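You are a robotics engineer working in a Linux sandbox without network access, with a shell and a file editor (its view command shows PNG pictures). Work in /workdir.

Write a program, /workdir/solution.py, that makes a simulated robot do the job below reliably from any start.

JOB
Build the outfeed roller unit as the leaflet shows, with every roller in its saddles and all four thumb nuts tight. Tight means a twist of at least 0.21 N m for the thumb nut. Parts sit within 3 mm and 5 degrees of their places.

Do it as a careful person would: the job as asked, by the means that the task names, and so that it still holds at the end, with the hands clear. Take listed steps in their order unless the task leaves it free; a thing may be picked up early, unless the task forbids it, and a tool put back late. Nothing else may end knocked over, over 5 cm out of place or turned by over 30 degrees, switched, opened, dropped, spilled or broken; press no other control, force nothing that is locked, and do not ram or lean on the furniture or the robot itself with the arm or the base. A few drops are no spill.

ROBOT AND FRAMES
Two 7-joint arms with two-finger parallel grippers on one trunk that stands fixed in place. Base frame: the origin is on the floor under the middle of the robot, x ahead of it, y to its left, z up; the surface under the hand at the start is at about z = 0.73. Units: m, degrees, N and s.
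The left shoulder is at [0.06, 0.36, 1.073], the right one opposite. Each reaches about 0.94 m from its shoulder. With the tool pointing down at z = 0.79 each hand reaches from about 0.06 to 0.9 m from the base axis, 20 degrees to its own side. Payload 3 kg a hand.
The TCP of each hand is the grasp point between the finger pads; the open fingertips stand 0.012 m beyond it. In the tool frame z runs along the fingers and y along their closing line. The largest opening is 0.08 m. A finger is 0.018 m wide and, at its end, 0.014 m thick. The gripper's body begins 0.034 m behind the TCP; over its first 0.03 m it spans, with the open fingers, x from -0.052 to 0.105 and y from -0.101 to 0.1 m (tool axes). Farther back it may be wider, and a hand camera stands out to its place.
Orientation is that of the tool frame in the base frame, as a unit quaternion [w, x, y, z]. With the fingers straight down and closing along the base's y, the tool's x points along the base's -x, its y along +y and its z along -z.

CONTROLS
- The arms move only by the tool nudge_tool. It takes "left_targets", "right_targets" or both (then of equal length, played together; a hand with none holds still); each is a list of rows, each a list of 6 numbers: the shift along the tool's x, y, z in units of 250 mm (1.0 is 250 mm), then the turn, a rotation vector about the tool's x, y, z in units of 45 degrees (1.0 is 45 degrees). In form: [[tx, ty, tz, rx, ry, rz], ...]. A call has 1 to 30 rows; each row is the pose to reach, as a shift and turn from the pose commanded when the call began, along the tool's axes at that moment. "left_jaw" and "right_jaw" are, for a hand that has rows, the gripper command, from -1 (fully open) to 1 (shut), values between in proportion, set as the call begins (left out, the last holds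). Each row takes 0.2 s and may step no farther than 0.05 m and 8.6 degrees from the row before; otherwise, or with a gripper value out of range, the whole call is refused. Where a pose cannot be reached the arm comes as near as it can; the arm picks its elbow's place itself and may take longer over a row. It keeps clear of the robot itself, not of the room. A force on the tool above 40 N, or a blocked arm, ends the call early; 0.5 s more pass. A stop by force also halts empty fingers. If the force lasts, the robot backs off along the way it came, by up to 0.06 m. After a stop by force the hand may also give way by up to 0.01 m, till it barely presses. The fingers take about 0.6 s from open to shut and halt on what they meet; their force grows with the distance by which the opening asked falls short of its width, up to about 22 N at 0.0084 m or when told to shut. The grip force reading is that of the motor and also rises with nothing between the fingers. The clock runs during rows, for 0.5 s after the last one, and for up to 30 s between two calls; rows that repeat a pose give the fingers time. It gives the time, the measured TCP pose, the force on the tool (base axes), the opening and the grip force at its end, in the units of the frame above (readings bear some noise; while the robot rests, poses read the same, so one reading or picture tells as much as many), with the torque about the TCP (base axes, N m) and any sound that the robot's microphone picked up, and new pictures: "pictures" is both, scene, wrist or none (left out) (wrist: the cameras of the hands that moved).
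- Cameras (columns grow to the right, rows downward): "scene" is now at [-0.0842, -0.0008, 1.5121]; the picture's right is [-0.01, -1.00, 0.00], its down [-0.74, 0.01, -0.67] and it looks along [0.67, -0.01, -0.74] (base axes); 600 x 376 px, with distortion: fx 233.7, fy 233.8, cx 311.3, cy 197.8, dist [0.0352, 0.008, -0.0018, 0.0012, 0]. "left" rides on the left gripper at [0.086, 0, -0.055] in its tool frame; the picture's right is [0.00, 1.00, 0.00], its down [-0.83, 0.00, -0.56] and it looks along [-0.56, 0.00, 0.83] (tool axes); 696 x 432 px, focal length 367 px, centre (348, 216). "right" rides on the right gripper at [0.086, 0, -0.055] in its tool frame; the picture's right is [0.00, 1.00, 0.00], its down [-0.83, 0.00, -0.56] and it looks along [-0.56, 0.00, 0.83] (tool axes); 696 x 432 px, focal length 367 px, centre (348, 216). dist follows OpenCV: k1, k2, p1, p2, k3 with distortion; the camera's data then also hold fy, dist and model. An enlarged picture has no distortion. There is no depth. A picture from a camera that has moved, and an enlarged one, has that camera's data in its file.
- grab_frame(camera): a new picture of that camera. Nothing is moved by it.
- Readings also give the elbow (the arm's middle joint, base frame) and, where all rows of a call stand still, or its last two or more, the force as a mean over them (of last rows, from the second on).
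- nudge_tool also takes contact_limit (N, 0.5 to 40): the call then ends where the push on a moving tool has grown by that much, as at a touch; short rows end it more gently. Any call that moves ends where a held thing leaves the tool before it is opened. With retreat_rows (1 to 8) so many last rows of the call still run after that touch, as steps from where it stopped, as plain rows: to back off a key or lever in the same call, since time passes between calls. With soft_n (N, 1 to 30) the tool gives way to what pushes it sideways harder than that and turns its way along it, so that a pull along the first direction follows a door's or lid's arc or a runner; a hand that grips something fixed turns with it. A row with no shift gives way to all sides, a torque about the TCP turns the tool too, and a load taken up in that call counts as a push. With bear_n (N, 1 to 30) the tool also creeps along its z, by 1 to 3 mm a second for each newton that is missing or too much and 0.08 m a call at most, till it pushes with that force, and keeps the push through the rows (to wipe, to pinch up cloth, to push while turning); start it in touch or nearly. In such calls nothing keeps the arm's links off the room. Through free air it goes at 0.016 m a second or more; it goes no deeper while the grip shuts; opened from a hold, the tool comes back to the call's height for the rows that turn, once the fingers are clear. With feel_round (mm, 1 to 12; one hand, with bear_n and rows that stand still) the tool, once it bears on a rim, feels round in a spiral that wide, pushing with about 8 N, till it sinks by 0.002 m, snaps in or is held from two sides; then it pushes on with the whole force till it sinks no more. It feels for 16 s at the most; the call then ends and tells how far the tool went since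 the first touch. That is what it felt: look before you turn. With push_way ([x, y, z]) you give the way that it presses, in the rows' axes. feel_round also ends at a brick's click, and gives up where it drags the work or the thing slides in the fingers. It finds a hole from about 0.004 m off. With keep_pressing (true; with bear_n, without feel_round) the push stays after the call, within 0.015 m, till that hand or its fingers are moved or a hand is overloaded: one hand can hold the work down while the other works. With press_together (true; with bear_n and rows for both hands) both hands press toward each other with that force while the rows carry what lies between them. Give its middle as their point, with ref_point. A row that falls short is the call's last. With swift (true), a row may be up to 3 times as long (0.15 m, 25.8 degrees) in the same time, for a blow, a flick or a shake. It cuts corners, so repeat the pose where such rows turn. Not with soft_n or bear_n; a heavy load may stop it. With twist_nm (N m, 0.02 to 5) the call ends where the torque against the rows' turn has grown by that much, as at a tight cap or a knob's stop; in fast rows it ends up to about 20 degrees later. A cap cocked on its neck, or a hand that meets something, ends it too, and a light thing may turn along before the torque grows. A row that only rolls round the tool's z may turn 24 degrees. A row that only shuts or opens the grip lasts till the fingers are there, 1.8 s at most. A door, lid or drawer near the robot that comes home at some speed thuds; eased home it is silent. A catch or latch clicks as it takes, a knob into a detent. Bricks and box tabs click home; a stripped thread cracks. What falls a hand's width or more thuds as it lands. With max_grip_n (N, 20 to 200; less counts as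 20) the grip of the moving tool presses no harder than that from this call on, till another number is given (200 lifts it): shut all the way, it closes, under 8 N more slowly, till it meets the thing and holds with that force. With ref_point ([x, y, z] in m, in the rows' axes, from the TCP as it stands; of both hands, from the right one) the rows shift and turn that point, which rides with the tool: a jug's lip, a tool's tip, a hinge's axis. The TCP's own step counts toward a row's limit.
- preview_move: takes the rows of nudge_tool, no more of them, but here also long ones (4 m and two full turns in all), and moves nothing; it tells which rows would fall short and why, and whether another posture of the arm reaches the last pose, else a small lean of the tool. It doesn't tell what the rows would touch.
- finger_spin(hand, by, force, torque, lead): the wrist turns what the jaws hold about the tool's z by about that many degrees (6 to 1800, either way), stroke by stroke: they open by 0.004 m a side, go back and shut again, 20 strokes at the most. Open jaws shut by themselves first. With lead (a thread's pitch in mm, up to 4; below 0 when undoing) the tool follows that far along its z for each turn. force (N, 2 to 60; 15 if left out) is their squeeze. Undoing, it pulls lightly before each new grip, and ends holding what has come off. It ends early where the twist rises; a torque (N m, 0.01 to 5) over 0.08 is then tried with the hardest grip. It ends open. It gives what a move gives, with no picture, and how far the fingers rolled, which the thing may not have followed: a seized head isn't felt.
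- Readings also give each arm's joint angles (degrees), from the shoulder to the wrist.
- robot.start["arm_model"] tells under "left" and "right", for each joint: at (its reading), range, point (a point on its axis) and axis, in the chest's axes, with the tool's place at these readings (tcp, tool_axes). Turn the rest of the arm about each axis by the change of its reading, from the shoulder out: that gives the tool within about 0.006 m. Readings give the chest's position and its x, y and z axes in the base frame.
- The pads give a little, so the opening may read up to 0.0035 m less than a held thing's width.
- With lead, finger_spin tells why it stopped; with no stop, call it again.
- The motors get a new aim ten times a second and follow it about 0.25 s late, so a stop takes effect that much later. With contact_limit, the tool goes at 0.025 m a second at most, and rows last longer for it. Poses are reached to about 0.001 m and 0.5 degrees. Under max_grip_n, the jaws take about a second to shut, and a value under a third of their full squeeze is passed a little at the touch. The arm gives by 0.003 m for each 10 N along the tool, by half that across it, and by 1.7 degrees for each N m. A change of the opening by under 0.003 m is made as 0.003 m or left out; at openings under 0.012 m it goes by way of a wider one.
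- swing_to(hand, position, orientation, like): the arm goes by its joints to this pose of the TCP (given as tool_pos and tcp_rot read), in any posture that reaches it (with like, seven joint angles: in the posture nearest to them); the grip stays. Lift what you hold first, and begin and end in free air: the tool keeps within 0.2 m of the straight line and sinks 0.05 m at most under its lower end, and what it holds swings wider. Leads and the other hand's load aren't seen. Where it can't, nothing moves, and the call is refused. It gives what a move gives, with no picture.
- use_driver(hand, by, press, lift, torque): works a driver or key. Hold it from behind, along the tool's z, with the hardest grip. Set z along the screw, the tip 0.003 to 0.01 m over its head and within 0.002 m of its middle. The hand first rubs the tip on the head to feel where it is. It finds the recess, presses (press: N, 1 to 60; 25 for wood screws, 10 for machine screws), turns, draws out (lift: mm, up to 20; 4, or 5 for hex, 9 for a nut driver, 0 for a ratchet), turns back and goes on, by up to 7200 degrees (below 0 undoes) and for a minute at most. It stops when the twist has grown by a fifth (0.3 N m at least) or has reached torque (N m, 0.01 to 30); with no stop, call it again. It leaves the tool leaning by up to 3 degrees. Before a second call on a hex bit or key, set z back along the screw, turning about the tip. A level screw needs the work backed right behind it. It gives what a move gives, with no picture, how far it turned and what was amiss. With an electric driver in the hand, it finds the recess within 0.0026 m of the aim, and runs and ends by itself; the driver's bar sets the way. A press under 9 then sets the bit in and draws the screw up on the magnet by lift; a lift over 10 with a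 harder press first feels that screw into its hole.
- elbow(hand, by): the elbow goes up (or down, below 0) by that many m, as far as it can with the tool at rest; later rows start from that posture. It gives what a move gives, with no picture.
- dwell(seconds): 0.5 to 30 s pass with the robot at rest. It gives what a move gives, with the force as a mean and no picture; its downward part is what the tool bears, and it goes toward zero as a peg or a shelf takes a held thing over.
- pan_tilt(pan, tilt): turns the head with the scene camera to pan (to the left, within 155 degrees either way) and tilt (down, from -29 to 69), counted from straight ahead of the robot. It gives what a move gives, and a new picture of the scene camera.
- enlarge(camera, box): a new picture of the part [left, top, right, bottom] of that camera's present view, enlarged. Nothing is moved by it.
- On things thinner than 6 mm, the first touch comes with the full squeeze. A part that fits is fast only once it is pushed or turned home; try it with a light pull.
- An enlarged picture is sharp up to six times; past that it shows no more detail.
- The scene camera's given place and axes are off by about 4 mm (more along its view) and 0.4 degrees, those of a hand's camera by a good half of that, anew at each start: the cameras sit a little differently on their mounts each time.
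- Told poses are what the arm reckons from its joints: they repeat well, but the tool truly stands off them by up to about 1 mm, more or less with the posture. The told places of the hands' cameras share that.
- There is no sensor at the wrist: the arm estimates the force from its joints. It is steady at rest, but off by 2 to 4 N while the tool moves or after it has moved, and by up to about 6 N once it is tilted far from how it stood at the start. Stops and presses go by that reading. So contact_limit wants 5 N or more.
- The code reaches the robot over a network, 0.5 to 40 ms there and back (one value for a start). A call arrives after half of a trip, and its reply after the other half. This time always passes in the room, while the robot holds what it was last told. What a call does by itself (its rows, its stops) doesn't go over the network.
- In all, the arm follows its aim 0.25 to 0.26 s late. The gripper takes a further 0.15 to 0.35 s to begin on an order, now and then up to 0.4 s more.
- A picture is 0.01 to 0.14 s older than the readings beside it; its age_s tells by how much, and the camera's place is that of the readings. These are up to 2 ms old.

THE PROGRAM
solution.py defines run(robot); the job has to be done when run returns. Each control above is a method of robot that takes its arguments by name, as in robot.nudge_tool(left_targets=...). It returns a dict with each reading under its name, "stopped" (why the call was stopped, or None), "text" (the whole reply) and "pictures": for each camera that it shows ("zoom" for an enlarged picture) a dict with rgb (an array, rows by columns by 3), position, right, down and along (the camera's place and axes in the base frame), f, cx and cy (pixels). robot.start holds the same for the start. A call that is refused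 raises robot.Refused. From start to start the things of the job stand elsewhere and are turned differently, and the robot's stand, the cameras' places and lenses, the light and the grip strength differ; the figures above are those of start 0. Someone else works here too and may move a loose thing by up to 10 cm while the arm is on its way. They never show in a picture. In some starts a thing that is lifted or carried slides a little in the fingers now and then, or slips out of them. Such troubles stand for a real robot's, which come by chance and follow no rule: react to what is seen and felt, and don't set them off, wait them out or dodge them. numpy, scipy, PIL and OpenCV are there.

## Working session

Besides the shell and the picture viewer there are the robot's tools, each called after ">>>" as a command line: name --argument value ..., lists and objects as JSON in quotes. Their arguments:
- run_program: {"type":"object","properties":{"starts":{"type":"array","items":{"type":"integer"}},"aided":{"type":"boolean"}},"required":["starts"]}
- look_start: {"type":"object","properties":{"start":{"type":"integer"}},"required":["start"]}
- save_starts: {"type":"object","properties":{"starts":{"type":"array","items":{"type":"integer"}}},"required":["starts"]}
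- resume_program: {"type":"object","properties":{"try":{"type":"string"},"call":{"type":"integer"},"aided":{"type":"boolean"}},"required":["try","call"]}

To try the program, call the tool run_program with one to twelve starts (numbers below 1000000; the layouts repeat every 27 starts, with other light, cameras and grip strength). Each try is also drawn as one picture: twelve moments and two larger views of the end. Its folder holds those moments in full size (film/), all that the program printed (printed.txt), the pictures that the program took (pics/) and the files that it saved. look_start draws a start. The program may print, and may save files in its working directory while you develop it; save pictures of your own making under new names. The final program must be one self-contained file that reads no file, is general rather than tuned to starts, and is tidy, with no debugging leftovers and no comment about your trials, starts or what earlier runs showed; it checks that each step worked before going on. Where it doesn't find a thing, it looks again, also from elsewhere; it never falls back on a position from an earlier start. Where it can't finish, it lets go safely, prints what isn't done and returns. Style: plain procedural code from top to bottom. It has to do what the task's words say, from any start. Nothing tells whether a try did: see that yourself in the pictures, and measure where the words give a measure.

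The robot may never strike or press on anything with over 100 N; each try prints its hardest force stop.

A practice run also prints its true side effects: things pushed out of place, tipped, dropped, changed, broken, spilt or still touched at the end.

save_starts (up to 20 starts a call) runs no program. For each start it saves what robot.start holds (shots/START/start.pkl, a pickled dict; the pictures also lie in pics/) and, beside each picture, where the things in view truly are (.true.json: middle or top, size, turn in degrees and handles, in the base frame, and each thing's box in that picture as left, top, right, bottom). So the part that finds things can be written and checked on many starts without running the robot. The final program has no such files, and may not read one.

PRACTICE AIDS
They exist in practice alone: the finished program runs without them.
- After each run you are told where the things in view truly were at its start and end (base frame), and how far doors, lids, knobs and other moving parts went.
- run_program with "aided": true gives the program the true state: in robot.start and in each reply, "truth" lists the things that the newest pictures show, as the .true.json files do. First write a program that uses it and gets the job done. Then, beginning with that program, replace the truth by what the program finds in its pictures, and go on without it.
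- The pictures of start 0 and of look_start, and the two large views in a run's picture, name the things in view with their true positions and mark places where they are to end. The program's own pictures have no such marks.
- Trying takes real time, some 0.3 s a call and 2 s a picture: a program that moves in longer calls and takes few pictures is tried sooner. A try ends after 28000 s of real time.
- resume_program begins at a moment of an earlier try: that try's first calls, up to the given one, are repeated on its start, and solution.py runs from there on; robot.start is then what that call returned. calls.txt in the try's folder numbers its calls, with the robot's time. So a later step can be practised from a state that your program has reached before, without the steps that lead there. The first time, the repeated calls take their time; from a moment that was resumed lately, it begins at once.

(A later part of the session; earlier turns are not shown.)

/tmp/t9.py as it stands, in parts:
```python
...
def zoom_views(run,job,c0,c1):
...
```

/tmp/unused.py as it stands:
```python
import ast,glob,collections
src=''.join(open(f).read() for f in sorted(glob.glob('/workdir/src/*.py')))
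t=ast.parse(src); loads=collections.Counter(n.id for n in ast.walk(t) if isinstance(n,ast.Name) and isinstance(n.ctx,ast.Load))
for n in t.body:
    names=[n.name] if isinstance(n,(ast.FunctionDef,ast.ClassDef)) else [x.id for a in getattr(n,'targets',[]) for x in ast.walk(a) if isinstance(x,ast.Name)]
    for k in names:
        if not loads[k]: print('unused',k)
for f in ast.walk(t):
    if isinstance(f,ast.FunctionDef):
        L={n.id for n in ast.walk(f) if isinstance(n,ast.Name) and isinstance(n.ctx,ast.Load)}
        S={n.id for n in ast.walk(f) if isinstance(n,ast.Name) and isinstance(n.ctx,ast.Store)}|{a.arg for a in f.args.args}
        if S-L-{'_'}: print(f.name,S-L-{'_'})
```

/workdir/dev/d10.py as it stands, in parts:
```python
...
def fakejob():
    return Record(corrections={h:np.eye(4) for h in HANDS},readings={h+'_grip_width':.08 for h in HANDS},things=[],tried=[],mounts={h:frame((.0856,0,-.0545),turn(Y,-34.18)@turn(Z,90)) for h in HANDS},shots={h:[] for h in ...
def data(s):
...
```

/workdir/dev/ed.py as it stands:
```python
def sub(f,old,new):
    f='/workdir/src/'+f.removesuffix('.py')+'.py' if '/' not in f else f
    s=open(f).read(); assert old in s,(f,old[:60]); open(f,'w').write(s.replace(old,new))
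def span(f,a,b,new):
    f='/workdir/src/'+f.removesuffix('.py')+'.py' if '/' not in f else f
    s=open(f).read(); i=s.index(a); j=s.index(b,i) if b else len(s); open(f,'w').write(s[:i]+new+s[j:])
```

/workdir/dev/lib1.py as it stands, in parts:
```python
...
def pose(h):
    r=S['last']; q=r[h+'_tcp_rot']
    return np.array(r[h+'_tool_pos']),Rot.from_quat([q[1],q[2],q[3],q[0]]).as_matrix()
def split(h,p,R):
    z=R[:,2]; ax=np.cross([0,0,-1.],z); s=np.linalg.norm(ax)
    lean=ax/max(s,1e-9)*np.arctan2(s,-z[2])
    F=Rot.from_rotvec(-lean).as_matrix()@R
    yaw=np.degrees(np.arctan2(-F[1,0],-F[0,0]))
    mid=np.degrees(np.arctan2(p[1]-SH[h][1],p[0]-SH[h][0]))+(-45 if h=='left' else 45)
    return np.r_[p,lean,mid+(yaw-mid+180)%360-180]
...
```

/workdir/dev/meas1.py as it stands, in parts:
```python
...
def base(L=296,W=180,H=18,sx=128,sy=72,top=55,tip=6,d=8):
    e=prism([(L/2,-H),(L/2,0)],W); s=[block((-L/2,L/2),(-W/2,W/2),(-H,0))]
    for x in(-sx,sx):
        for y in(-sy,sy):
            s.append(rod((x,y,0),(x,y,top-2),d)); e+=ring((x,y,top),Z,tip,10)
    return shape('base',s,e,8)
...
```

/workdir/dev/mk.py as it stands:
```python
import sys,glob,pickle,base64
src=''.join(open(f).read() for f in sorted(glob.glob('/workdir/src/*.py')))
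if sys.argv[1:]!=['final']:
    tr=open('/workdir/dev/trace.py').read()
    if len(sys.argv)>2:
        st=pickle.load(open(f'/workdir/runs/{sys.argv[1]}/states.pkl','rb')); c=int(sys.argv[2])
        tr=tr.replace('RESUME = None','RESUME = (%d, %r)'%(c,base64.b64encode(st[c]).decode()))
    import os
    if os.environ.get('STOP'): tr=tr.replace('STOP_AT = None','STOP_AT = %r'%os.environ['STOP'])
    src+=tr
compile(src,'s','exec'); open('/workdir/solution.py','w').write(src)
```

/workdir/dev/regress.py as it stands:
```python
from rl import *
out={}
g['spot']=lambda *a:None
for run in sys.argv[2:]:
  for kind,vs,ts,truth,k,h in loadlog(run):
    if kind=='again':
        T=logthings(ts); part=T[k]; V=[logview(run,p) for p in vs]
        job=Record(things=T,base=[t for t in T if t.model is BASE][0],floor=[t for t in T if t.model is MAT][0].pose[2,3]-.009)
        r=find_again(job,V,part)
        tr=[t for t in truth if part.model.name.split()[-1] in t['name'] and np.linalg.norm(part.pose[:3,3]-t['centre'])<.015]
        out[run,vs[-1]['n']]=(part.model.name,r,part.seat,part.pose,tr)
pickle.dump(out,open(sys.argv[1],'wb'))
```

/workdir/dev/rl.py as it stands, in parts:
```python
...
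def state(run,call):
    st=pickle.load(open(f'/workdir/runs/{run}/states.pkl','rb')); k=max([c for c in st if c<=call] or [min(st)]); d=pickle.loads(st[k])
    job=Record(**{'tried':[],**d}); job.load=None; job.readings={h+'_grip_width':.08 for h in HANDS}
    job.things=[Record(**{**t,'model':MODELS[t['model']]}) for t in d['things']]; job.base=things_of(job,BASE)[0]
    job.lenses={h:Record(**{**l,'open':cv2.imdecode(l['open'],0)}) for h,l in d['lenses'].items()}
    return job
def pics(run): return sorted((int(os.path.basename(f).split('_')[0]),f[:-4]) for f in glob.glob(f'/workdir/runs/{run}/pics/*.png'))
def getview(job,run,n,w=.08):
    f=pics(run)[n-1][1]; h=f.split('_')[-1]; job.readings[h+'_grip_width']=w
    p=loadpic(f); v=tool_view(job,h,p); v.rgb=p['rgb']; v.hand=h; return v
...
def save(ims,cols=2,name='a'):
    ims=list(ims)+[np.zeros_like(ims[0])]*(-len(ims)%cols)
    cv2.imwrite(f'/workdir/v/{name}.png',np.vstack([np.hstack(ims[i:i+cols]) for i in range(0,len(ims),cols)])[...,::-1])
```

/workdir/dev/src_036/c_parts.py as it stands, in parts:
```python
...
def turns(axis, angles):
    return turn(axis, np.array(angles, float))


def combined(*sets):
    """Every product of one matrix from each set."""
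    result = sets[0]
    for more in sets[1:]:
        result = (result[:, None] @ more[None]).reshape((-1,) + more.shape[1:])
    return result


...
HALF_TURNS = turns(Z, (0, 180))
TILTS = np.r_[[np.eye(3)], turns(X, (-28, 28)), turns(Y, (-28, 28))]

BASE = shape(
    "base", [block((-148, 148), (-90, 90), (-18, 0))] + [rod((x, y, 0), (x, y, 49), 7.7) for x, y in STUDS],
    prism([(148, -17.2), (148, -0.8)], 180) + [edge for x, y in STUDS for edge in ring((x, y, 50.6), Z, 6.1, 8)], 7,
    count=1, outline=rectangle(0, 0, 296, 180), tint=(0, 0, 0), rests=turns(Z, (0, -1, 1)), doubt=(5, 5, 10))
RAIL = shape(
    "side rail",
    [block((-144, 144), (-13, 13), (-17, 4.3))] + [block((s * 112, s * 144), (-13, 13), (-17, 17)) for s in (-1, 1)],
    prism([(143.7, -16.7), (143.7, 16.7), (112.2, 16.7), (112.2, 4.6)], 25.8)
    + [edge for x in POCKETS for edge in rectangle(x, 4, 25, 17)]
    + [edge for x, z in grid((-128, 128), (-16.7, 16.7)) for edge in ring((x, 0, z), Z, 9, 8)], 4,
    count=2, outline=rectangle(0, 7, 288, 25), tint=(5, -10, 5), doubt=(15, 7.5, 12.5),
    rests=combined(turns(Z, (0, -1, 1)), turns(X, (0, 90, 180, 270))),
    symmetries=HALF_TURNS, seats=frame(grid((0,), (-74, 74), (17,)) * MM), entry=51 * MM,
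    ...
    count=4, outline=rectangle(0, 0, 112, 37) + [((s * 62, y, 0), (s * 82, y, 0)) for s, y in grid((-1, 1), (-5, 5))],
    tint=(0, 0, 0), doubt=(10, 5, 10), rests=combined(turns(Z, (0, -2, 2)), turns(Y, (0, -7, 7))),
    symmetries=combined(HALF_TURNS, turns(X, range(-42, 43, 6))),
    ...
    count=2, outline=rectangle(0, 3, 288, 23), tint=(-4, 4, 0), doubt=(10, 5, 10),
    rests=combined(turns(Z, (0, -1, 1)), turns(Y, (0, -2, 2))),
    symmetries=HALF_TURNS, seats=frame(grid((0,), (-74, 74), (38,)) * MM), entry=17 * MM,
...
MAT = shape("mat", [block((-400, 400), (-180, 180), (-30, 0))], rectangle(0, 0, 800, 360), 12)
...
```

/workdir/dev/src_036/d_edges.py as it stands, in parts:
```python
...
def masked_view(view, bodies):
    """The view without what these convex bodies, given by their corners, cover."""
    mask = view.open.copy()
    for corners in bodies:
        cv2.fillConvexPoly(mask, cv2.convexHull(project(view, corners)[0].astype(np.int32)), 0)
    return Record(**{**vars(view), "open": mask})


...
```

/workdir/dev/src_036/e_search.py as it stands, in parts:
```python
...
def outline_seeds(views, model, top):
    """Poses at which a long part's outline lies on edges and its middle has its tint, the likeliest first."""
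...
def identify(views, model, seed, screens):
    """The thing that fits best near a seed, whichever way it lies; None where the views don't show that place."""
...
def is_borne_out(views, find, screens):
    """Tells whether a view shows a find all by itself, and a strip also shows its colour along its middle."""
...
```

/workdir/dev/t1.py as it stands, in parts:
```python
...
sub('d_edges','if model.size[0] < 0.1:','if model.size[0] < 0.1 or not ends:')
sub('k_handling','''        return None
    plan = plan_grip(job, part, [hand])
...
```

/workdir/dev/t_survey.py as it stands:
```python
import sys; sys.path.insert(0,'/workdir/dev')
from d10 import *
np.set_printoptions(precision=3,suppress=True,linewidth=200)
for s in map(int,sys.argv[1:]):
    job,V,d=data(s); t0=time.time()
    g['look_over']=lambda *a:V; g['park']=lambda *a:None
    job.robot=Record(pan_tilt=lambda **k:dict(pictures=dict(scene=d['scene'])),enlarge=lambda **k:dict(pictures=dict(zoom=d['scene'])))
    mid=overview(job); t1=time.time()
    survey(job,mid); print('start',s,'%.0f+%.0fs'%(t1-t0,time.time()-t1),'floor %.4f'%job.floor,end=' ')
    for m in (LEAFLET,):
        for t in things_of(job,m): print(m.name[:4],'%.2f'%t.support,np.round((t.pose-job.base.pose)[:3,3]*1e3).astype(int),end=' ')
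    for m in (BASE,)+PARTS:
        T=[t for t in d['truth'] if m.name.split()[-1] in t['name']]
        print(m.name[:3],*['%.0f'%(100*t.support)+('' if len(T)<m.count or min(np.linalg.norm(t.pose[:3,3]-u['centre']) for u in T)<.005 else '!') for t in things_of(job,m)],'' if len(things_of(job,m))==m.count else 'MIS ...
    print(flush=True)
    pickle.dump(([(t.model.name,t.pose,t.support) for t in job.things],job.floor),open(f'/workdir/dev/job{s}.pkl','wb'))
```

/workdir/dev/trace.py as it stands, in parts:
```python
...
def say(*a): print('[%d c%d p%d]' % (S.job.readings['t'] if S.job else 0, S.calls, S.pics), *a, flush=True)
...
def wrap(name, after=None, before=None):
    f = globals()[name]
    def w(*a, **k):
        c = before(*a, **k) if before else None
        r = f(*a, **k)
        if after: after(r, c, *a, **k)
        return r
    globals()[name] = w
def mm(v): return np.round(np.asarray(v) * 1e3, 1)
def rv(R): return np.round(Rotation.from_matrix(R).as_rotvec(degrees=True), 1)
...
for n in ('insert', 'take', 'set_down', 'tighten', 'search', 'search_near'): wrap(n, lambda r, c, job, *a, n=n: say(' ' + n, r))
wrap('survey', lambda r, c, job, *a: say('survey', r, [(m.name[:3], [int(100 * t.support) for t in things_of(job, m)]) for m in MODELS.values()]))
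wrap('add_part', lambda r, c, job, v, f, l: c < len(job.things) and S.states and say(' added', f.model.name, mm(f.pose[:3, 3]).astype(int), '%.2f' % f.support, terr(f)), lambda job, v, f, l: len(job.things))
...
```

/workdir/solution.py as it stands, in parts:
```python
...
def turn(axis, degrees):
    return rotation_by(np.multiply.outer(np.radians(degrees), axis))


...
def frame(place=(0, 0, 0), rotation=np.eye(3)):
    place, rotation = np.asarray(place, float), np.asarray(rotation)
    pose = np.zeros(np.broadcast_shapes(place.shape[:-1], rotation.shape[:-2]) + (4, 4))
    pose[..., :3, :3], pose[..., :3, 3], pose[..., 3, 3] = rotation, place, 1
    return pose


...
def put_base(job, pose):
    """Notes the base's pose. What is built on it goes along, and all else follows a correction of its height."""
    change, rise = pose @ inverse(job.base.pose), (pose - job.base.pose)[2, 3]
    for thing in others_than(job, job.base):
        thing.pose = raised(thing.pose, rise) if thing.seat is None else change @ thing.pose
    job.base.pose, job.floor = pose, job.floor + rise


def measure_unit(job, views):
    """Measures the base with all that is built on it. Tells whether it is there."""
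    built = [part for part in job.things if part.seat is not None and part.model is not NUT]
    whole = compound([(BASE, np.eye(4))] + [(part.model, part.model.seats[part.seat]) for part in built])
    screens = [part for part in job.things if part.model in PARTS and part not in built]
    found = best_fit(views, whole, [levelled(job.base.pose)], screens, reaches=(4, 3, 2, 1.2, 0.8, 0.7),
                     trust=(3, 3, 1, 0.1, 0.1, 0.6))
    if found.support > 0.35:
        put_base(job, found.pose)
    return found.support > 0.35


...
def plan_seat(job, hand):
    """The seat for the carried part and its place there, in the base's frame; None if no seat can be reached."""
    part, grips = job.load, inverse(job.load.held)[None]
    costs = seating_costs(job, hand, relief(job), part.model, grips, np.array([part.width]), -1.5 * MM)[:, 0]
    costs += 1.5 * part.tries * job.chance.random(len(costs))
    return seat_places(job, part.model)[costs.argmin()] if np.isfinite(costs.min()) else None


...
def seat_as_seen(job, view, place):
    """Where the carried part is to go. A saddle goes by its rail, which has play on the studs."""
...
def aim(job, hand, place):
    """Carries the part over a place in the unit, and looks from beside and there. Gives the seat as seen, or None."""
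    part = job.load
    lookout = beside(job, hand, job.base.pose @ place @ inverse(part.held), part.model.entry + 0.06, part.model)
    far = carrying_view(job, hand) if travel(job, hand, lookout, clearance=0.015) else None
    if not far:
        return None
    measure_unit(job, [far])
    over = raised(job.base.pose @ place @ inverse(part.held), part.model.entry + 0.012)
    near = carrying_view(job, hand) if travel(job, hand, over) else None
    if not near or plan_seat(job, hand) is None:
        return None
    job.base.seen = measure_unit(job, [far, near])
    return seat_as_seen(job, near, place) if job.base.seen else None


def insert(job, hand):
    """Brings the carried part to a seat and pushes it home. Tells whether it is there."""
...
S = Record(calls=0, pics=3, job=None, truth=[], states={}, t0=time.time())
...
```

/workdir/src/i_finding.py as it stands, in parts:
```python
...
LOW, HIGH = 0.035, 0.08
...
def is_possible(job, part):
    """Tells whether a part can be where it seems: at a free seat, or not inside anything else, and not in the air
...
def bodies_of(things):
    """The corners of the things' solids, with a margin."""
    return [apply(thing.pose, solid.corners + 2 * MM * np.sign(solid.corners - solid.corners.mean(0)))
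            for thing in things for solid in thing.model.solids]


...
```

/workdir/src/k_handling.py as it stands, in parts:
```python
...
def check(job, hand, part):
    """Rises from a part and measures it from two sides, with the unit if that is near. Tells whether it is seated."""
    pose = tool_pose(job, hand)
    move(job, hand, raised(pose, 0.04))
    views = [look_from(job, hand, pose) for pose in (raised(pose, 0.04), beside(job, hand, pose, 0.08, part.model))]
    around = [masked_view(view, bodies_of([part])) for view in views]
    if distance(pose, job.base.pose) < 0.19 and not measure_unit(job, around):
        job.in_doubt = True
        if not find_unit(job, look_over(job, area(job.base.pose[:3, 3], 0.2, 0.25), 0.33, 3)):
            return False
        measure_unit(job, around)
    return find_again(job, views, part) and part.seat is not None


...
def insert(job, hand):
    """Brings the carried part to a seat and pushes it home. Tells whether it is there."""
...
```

```bash
cd /workdir; cat > /tmp/t10.py <<'EOF'
import sys; sys.path.insert(0,'/workdir/dev'); sys.path.insert(0,'/tmp')
from t9 import *
run='036_start141'; job=state(run,382)
P=pics(run)
print([ (c,f.split('_')[-1][0]) for c,f in P[158:224]])
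job.things=[t for t in job.things if not (t.model is RAIL and t.seat is None)]
print([(t.model.name,t.seat) for t in job.things if t.model is RAIL])
at=np.array([.693,.051,.809])
near=[getview(job,run,n) for n in range(163,169)]
far=zoom_views(run,job,P[168][0],P[215][0])
print(len(far),[(v.hand[0],mm(v.eye).astype(int).tolist()) for v in far])
R0=RAIL.rests
for name,V in (('near',near),('far',far)):
    known=bodies_of(t for t in job.things if t.seat is None and t.model not in (BASE,MAT))
    rest=[masked_view(v,known) for v in V]
    seeds=outline_seeds(rest,RAIL,HIGH)
    for i,s in enumerate(seeds):
        if np.linalg.norm((s[:3,3]-at)[:2])<.08:
            for rests in (R0,combined(turns(Z,(0,-1,1)),turns(Y,(0,-7,7,-14,14)),turns(X,(0,90,180,270))),combined(turns(Z,(0,-1.5,1.5)),turns(Y,(0,-5,5,-10,10,-15,15)),turns(X,(0,90,180,270)))):
                RAIL.rests=rests; t=time.time()
                f=identify(V,RAIL,s,job.things)
                print(name,i,mm(s[:3,3]),rv(s[:3,:3])[2],len(rests),f and (mm(f.pose[:3,3]),f.pose[2,:3],round(f.support,2),is_borne_out(V,f,job.things),is_possible(job,f)),round(time.time()-t,1))
save([cv2.resize(v.rgb,None,fx=.6,fy=.6,interpolation=cv2.INTER_AREA) for v in near],3)
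EOF
./py /tmp/t10.py
```

```text
[(419, 'l'), (421, 'l'), (425, 'l'), (428, 'l'), (432, 'l'), (436, 'l'), (440, 'l'), (445, 'l'), (449, 'l'), (451, 'l'), (456, 'z'), (457, 'z'), (458, 'z'), (459, 'z'), (462, 'z'), (463, 'z'), (464, 'z'), (465, 'z'), (468, 'z'), (469, 'z'), (470, 'z'), (471, 'z'), (474, 'z'), (475, 'z'), (476, 'z'), (477, 'z'), (480, 'z'), (481, 'z'), (482, 'z'), (483, 'z'), (487, 'z'), (488, 'z'), (489, 'z'), (490, 'z'), (493, 'z'), (494, 'z'), (495, 'z'), (496, 'z'), (499, 'z'), (500, 'z'), (501, 'z'), (502, 'z'), (505, 'z'), (506, 'z'), (507, 'z'), (508, 'z'), (511, 'z'), (512, 'z'), (513, 'z'), (514, 'z'), (517, 'z'), (518, 'z'), (519, 'z'), (520, 'z'), (525, 'z'), (526, 'z'), (527, 'z'), (529, 'z'), (532, 'r'), (537, 'r'), (541, 'r'), (545, 'r'), (549, 'r'), (555, 'l'), (560, 'z'), (561, 'z')]
[('side rail', 1)]
12 [('r', [651, -261, 1064]), ('r', [544, -164, 1064]), ('r', [784, -121, 1064]), ('r', [333, -113, 1064]), ('r', [651, -14, 1064]), ('l', [796, 292, 1065]), ('l', [524, 306, 1065]), ('l', [384, 362, 1065]), ('l', [900, 430, 1064]), ('l', [588, 533, 1064]), ('l', [351, 510, 1064]), ('r', [568, -439, 1064])]
near 2 [692.5  85.  801. ] 92.36 12 (array([696.6,  75.2, 787.9]), array([-0.02, -0.01,  1.  ]), np.float64(0.28), np.True_, True) 1.0
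near 2 [692.5  85.  801. ] 92.36 60 (array([693.3,  84. , 801.8]), array([-0.14,  0.02,  0.99]), np.float64(0.32), np.True_, True) 0.6
near 2 [692.5  85.  801. ] 92.36 84 (array([692.3,  86.9, 800.3]), array([-0.2 ,  0.  ,  0.98]), np.float64(0.34), np.True_, True) 0.7
near 3 [692.5 115.  801. ] 92.36 12 (array([694. , 111.8, 792.1]), array([-0.02,  0.04,  1.  ]), np.float64(0.32), np.True_, True) 0.5
near 3 [692.5 115.  801. ] 92.36 60 (array([693.1, 112.8, 797.7]), array([-0.14,  0.02,  0.99]), np.float64(0.35), np.True_, True) 0.6
near 3 [692.5 115.  801. ] 92.36 84 (array([694.1, 111.2, 789.6]), array([-0.1 ,  0.03,  0.99]), np.float64(0.34), np.True_, True) 0.6
near 4 [692.5  65.  792. ] 89.93 12 (array([694.6,  52.2, 805.2]), array([-0.02, -0.  ,  1.  ]), np.float64(0.31), np.True_, True) 0.5
near 4 [692.5  65.  792. ] 89.93 60 (array([693.6,  51.9, 808.9]), array([-0.24, -0.  ,  0.97]), np.float64(0.67), np.True_, True) 0.8
near 4 [692.5  65.  792. ] 89.93 84 (array([693.6,  51.9, 808.9]), array([-0.24, -0.  ,  0.97]), np.float64(0.67), np.True_, True) 1.0
near 5 [692.5  50.  792. ] 89.93 12 (array([697.7,  40.7, 778.7]), array([-0.01, -1.  ,  0.02]), np.float64(0.32), np.True_, True) 0.9
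near 5 [692.5  50.  792. ] 89.93 60 (array([695.8,  50.7, 798. ]), array([-0.15,  0.03,  0.99]), np.float64(0.46), np.True_, True) 1.0
near 5 [692.5  50.  792. ] 89.93 84 (array([693.4,  58.1, 807. ]), array([-0.25, -0.01,  0.97]), np.float64(0.42), np.True_, True) 1.1
near 7 [652.5  90.  810. ] 111.81 12 (array([651.7, 106.5, 813.4]), array([ 0.01,  1.  , -0.01]), np.float64(0.22), False, True) 0.5
near 7 [652.5  90.  810. ] 111.81 60 (array([654.3, 106.5, 813.9]), array([-0.1 ,  0.03,  0.99]), np.float64(0.2), False, True) 0.5
near 7 [652.5  90.  810. ] 111.81 84 (array([664.8,  80.1, 813.5]), array([-0.07, -0.01,  1.  ]), np.float64(0.19), False, True) 0.4
near 9 [625.  70. 801.] 111.81 12 (array([626.6,  74.8, 789.6]), array([0.01, 0.01, 1.  ]), np.float64(0.22), False, True) 0.4
near 9 [625.  70. 801.] 111.81 60 (array([626.6,  74.8, 789.6]), array([0.01, 0.01, 1.  ]), np.float64(0.22), False, True) 0.4
near 9 [625.  70. 801.] 111.81 84 (array([623.8,  80.3, 790.4]), array([ 0.  ,  1.  , -0.01]), np.float64(0.23), False, True) 0.5
near 10 [625.  55. 792.] 111.81 12 (array([629.5,  59.2, 785.5]), array([ 0.02, -0.  ,  1.  ]), np.float64(0.21), False, True) 0.6
near 10 [625.  55. 792.] 111.81 60 (array([628.8,  48.1, 789. ]), array([-0.12,  0.99,  0.02]), np.float64(0.21), False, True) 0.5
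near 10 [625.  55. 792.] 111.81 84 (array([626.7,  59.1, 785.2]), array([-0.09,  1.  ,  0.01]), np.float64(0.2), False, True) 0.6
far 1 [695.  55. 792.] 92.36 12 (array([694.7,  58. , 791.6]), array([0.01, 0.02, 1.  ]), np.float64(0.33), np.True_, True) 0.8
far 1 [695.  55. 792.] 92.36 60 (array([694.1,  50.9, 806.3]), array([-0.23,  0.01,  0.97]), np.float64(0.4), np.True_, True) 1.0
far 1 [695.  55. 792.] 92.36 84 (array([692. ,  56.3, 807.9]), array([-0.24, -0.04,  0.97]), np.float64(0.47), np.True_, True) 1.0
far 2 [695.  95. 792.] 94.79 12 (array([694.3,  91. , 790.4]), array([ 0.01, -0.01,  1.  ]), np.float64(0.29), False, True) 0.8
far 2 [695.  95. 792.] 94.79 60 (array([693. ,  90.7, 791.7]), array([-0.  , -0.01,  1.  ]), np.float64(0.29), False, True) 1.0
far 2 [695.  95. 792.] 94.79 84 (array([693.2,  90.5, 792.1]), array([-0.01,  0.02,  1.  ]), np.float64(0.3), np.True_, True) 1.1
far 3 [692.5 120.  792. ] 94.79 12 (array([687.5, 121.5, 790.4]), array([ 0.  , -0.09,  1.  ]), np.float64(0.3), False, True) 0.7
far 3 [692.5 120.  792. ] 94.79 60 (array([690.8, 118.7, 790.2]), array([-0.14, -0.  ,  0.99]), np.float64(0.31), False, True) 0.6
far 3 [692.5 120.  792. ] 94.79 84 (array([691.5, 119.5, 794.7]), array([-0.11,  0.01,  0.99]), np.float64(0.35), np.True_, True) 0.6
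far 4 [695.   5. 810.] 92.36 12 (array([691.3,  19.3, 816.6]), array([ 0.  , -0.11,  0.99]), np.float64(0.3), np.True_, True) 0.5
far 4 [695.   5. 810.] 92.36 60 (array([693.2,  -4.3, 825.6]), array([-0.25,  0.  ,  0.97]), np.float64(0.37), np.True_, True) 0.6
far 4 [695.   5. 810.] 92.36 84 (array([693.2,  -4.3, 825.6]), array([-0.25,  0.  ,  0.97]), np.float64(0.37), np.True_, True) 0.6
```

```bash
cd /workdir; cat > /tmp/e3.py <<'EOF'
import sys; sys.path.insert(0,'/workdir/dev')
from ed import *
sub('c_parts','rests=combined(turns(Z, (0, -1, 1)), turns(X, (0, 90, 180, 270))),','rests=combined(turns(Z, (0, -1, 1)), SLOPES, turns(X, (0, 90, 180, 270))),')
sub('c_parts','rests=combined(turns(Z, (0, -2, 2)), turns(Y, (0, -7, 7))),','rests=combined(turns(Z, (0, -2, 2)), SLOPES),')
sub('c_parts','rests=combined(turns(Z, (0, -1, 1)), turns(Y, (0, -2, 2))),','rests=combined(turns(Z, (0, -1, 1)), SLOPES, turns(Y, (0, -2, 2))),')
sub('c_parts','TILTS = np.r_','SLOPES = turns(Y, (0, -7, 7, -14, 14))\nTILTS = np.r_')
EOF
python3 /tmp/e3.py; grep -nE '^.{121,}$' src/*.py; sed -i 's/chance=np.random.default_rng(0),shoulders/in_doubt=False,chance=np.random.default_rng(0),shoulders/' dev/d10.py; (./py dev/t_survey.py 0 1 2 3 5 6 > /tmp/s1.txt 2>&1 & ./py dev/t_survey.py 7 8 9 10 12 13 > /tmp/s2.txt 2>&1; wait); cat /tmp/s1.txt /tmp/s2.txt; cat dev/rdiff.py
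```

```text
start 0 5+28s floor 0.7291 leaf 0.81 [314 -38 104] Traceback (most recent call last):
  File "/workdir/dev/t_survey.py", line 14, in <module>
    print(m.name[:3],*['%.0f'%(100*t.support)+('' if len(T)<m.count or min(np.linalg.norm(t.pose[:3,3]-u['centre']) for u in T)<.005 else '!') for t in things_of(job,m)],'' if len(things_of(job,m))==m.count else 'MISSING',end='| ')
                                   ^^^^^^^^^
AttributeError: 'Record' object has no attribute 'support'
start 7 4+59s floor 0.7293 leaf 0.75 [345  41 102] Traceback (most recent call last):
  File "/workdir/dev/t_survey.py", line 14, in <module>
    print(m.name[:3],*['%.0f'%(100*t.support)+('' if len(T)<m.count or min(np.linalg.norm(t.pose[:3,3]-u['centre']) for u in T)<.005 else '!') for t in things_of(job,m)],'' if len(things_of(job,m))==m.count else 'MISSING',end='| ')
                                   ^^^^^^^^^
AttributeError: 'Record' object has no attribute 'support'
import pickle,sys,numpy as np
np.set_printoptions(precision=1,suppress=True,linewidth=200)
a,b=(pickle.load(open(f,'rb')) for f in sys.argv[1:3])
for k in a:
    (m,r,s,p,t),(_,r2,s2,p2,t2)=a[k],b[k]
    if r!=r2 or (r and (s!=s2 or np.linalg.norm((p-p2)[:3,3])>.002 or (m!='roller' and abs(p[2,2]-p2[2,2])>.25))):
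        print(k[0][2:],k[1],m[:6],r,s,p[:3,3]*1e3,'%.1f'%p[2,2],'->',r2,s2,p2[:3,3]*1e3,'%.1f'%p2[2,2],[(x['centre'],x['tilt']) for x in t or t2])
for n,d in (('a',a),('b',b)):
    for M in ('saddle','thumb nut','roller','side rail','keeper strip'):
        e=np.array([(p[:3,3]-t[0]['centre'])*1e3 for m,r,s,p,t in d.values() if r and t and m==M and (s is None or M=='thumb nut')])
        if len(e): print(n,M,len(e),'rms',np.sqrt((e**2).mean(0)),'max',abs(e).max(0))
```

```bash
cd /workdir; sed -i "s/100\*t.support/100*getattr(t,'support',0)/; s/t.pose,t.support)/t.pose,getattr(t,'support',0))/" dev/t_survey.py; sed -i "s/int(100 \* t.support)/int(100 * getattr(t, 'support', 0))/" dev/trace.py; cat >> dev/trace.py <<'EOF'
wrap('find_unit', lambda r, c, job, v: say(' find_unit', r, c is not None and mm((job.base.pose - c)[:3, 3])), lambda job, v: job.base and job.base.pose)
EOF
(./py dev/t_survey.py 0 1 2 3 5 6 > /tmp/s1.txt 2>&1 & ./py dev/t_survey.py 7 8 9 10 12 13 > /tmp/s2.txt 2>&1; wait); cat /tmp/s1.txt /tmp/s2.txt
```

```text
start 0 3+34s floor 0.7291 leaf 0.81 [314 -38 104] bas 0 | sid 71 76 | sad 75 73 80 64 78 65 72 71 | rol 74 68 66 65 | kee 77 77 | thu 71 75 74 73 | 
start 1 4+43s floor 0.7286 leaf 0.77 [321  60 103] bas 0 | sid 73 71 | sad 69 70 66 81 72 76 73 77 | rol 65 68 58 58 | kee 79 79 | thu 71 75 71 72 | 
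start 2 6+156s floor 0.7298 leaf 0.77 [320 -11 104] bas 0 | sid 77 54 | sad 66 62 56 54 54 54 52 51 | rol 64 62 65 61 | kee 59 59 | thu 64 57 56 51 | 
start 3 4+51s floor 0.7284 leaf 0.77 [325 -32 102] bas 0 | sid 65 66 | sad 71 66 69 78 73 74 70 76 | rol 71 69 68 53 | kee 72 74 | thu 74 77 74 69 | 
start 5 5+33s floor 0.7291 leaf 0.76 [317 -26 102] bas 0 | sid 63 71 | sad 67 78 73 69 71 71 79 71 | rol 67 65 65 64 | kee 76 76 | thu 69 74 69 75 | 
start 6 4+42s floor 0.7298 leaf 0.74 [305  55 101] bas 0 | sid 71 69 | sad 75 66 69 74 71 69 69 69 | rol 69 68 65 61 | kee 71 76 | thu 69 68 75 74 | 
start 7 3+69s floor 0.7293 leaf 0.75 [345  41 102] bas 0 | sid 71 79 | sad 76 75 78 81 79 84 81 61 | rol 68 68 62 61 | kee 80 82 | thu 75 73 71 75 | 
start 8 4+33s floor 0.7296 leaf 0.74 [329  58 102] bas 0 | sid 67 69 | sad 65 75 71 75 77 72 73 75 | rol 63 65 62 62 | kee 79 80 | thu 74 73 70 66 | 
start 9 5+57s floor 0.7293 leaf 0.65 [318 -38 103] bas 0 | sid 74 71 | sad 73 75 73 71 78 76 66 71 | rol 67 68 63 53 | kee 77 80 | thu 72 77 72 75 | 
start 10 5+46s floor 0.7294 leaf 0.73 [300 -29 104] bas 0 | sid 71 61 | sad 70 72 70 74 70 69 70 63 | rol 63 65 63 63 | kee 69 70 | thu 68 67 68 65 | 
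start 12 5+41s floor 0.7285 leaf 0.79 [299 -32 105] bas 0 | sid 71 78 | sad 70 72 74 70 67 72 75 71 | rol 65 62 64 62 | kee 77 74 | thu 68 70 73 65 | 
start 13 4+68s floor 0.7307 leaf 0.82 [315 -40 102] bas 0 | sid 64 65 | sad 68 72 65 63 77 72 69 62 | rol 73 72 65 72 | kee 75 73 | thu 69 74 67 61 | 
```

```bash
cd /workdir; R="036_start141 036_start138 036_start135 036_start140 036_start136"; (SRC=/workdir/dev/src_036 ./py dev/regress.py /tmp/ra.pkl $R & ./py dev/regress.py /tmp/rb.pkl $R; wait); ./py dev/rdiff.py /tmp/ra.pkl /tmp/rb.pkl | cut -c1-220; cat dev/h_roller.py; cat dev/brief.py | head -50
```

```text
6_start141 65 side r True None [491.3 105.3 755.8] 1.0 -> True None [491.6  43.3 755.8] 1.0 []
6_start141 84 side r True None [484.1  53.5 755.9] 1.0 -> True None [490.9  -8.1 755.8] 1.0 []
6_start141 95 side r True None [485.4  50.5 755.7] 1.0 -> True None [492.3  -9.9 756.5] 1.0 []
6_start141 121 side r True None [754.7 192.4 757.2] 1.0 -> True None [750.8 130.6 757.1] 1.0 []
6_start141 123 side r True None [754.7 191.5 756.3] 1.0 -> True None [750.6 130.4 756.9] 1.0 []
6_start141 149 side r True None [747.8 111.4 757.9] 1.0 -> True None [749.8  49.4 757.7] 1.0 []
6_start141 151 side r True None [747.9 111.3 757. ] 1.0 -> True None [749.9  49.5 757.1] 1.0 []
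6_start141 160 side r True None [693.6 111.8 790.1] 1.0 -> True None [693.8  51.4 809.9] 1.0 []

real_fit_part = fit_part
def fit_part(job, part):
    if part.model is ROLLER:
        k = 4 - len(free_seats(job, ROLLER)) if part.tries == 0 else 3
        ROLLER.holds = [((x, 0, 0), Y, 36, 6) for x in [(28, -28), (42, -42), (0,), (0,)][k]]
    real_fit_part(job, part)
import sys,re
for run in sys.argv[1:]:
    out=[];cur=None
    for l in open(f'/workdir/runs/{run}/printed.txt'):
        l=l.rstrip()
        if not l: continue
        m=re.match(r'\[(\d+) c(\d+) p(\d+)\] +(.*)',l)
        if not m: out.append('\n'+l[:200]); continue
        t,c,p,s=m.groups()
        if s.startswith('=='):
            k=re.match(r'== (.*) try (\d+) at \[(.*?)\] up \[(.*?)\]',s); u=[float(x) for x in k[4].split()]
            out.append('\nc%s %s%s (%s)%s'%(c,k[1].split()[-1][:3],'#'+k[2] if k[2]!='0' else '',','.join(k[3].split()),'' if u[2]>.9 else ' u%.1f'%u[2]))
        elif s.startswith('grip None'): out.append(' NOGRIP')
        elif s.startswith('grip'): k=s.split(); out.append(' %s %s %s l%s'%(k[1][0],k[2],k[3],k[5]))
        elif s.startswith('found False'): out.append(' LOST:p'+p)
        elif s.startswith('found True seat') and 'None' not in s: out.append(' S'+s.split()[3])
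        elif s.startswith('take False'): out.append(' notake:p'+p)
        elif s.startswith('load False'): out.append(' load!%s:p%s'%(s.split()[2],p))
        elif s.startswith('unit False'): out.append(' unit!:p'+p)
        elif s.startswith('insert False'): out.append(' noins:p'+p)
        elif s.startswith('set_down'): out.append(' down')
        elif s.startswith('search'): out.append(' searched')
        elif s.startswith('added'): out.append(' +%s%s'%(s.split(' [')[0].split()[-1][:3],'?' if 'terr -' in s else ''))
        elif s.startswith('spin'): out.append(' sp%s'%s.split()[1].split('.')[0])
        elif s.startswith('STOP finger_spin') and 'torque asked' not in s: out.append(' SPINSTOP['+s[17:60]+']')
        elif s.startswith('move') and ' False' in s:
            e=[float(x) for x in re.search(r'err \[(.*?)\]',s)[1].split()]
            if max(map(abs,e))>3: out.append(' e(%d,%d,%d)'%tuple(map(round,e)))
        elif s.startswith('STOP') and 'changed by as much' not in s and 'finger_spin' not in s: out.append(' STOP['+s[5:70]+']')
        elif s.startswith('felt'): out.append(' felt(%s)'%','.join('%d'%round(float(x)) for x in re.findall(r'-?[\d.]+',s.split(']')[0])))
        elif s.startswith(('sway','go_round')): out.append(' '+s.split()[0])
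        elif s.startswith('SOUND'): out.append(' '+s[:60])
        elif s.startswith('fast False'): out.append(' LOOSE')
        elif s.startswith('REFUSED'): out.append(' REF')
        elif s.startswith('noseat'): out.append(' noseat')
        elif s.startswith('survey'): out.append('\n'+re.sub(r"[',()]",'',s)[:170])
        elif s.startswith('END'): out.append('\n'+s)
    txt=''.join(out).split('\n'); res=[]; n=0
    for l in txt:
        if re.fullmatch(r'c\d+ \w+ \([-\d,]+\)( sw)*( [lr] c[\d.]+ w[\d+]+ l\d+)( sw)*( S\d| sp\d+| sw)+',l): n+=1; continue
        res.append(l)
    print('##',run,'(%d plain)'%n,'\n'.join(res))
```

```bash
cd /workdir; cat > /tmp/e4.py <<'EOF'
import sys; sys.path.insert(0,'/workdir/dev')
from ed import *
sub('i_finding','''    """Measures the base with all that is built on it. Tells whether it is there."""''','''    """Measures the base with all that is built on it. Tells whether it is there; if not, all is in doubt."""''')
sub('i_finding','''    if found.support > 0.35:
        put_base(job, found.pose)
    return found.support > 0.35
''','''    if found.support < 0.35:
        job.in_doubt = True
        return False
    put_base(job, found.pose)
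    return True
''')
sub('k_handling','''not measure_unit(job, around):
        job.in_doubt = True
''','''not measure_unit(job, around):
''')
sub('k_handling','''    if not far:
        return None
    measure_unit(job, [far])
''','''    if not far or not measure_unit(job, [far]):
        return None
''')
sub('k_handling','''    if not near or plan_seat(job, hand) is None:
        return None
    if measure_unit(job, [far, near]):
        return seat_as_seen(job, near, place)
    job.in_doubt = True
    return None
''','''    if not near or plan_seat(job, hand) is None or not measure_unit(job, [far, near]):
        return None
    return seat_as_seen(job, near, place)
''')
EOF
python3 /tmp/e4.py; grep -c "unit False" runs/03[0-6]_start*/printed.txt | grep -v ":0"
cat > dev/h_shift.py <<'EOF'

luck = np.random.default_rng()
def corrupt(job):
    a = luck.uniform(0, 360)
    change = frame(turn(Z, a) @ X * luck.uniform(.012, .03), turn(Z, luck.uniform(-5, 5)))
    put_base(job, job.base.pose @ change); say('  CORRUPT', mm(change[:3, 3]), rv(change[:3, :3]))
real_measure_unit = measure_unit
S.corrupted = 0
def measure_unit(job, views):
    if S.corrupted < 2 and luck.random() < .02 and not job.in_doubt:
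        S.corrupted += 1; corrupt(job)
    return real_measure_unit(job, views)
EOF
python3 - <<'EOF'
s=open('/workdir/dev/brief.py').read()
s=s.replace("        elif s.startswith('REFUSED')","        elif s.startswith('CORRUPT'): out.append(' CORRUPT')\n        elif s.startswith('find_unit') and len(out)>1: out.append(' '+s)\n        elif s.startswith('REFUSED')")
open('/workdir/dev/brief.py','w').write(s)
EOF
python3 dev/mk.py; cat dev/h_shift.py >> solution.py; python3 -c "import ast;ast.parse(open('solution.py').read())"; grep -nE '^.{121,}$' src/*.py; python3 /tmp/unused.py
```

```text
runs/034_start14/printed.txt:3
runs/036_start137/printed.txt:3
runs/036_start140/printed.txt:1
unused run
```

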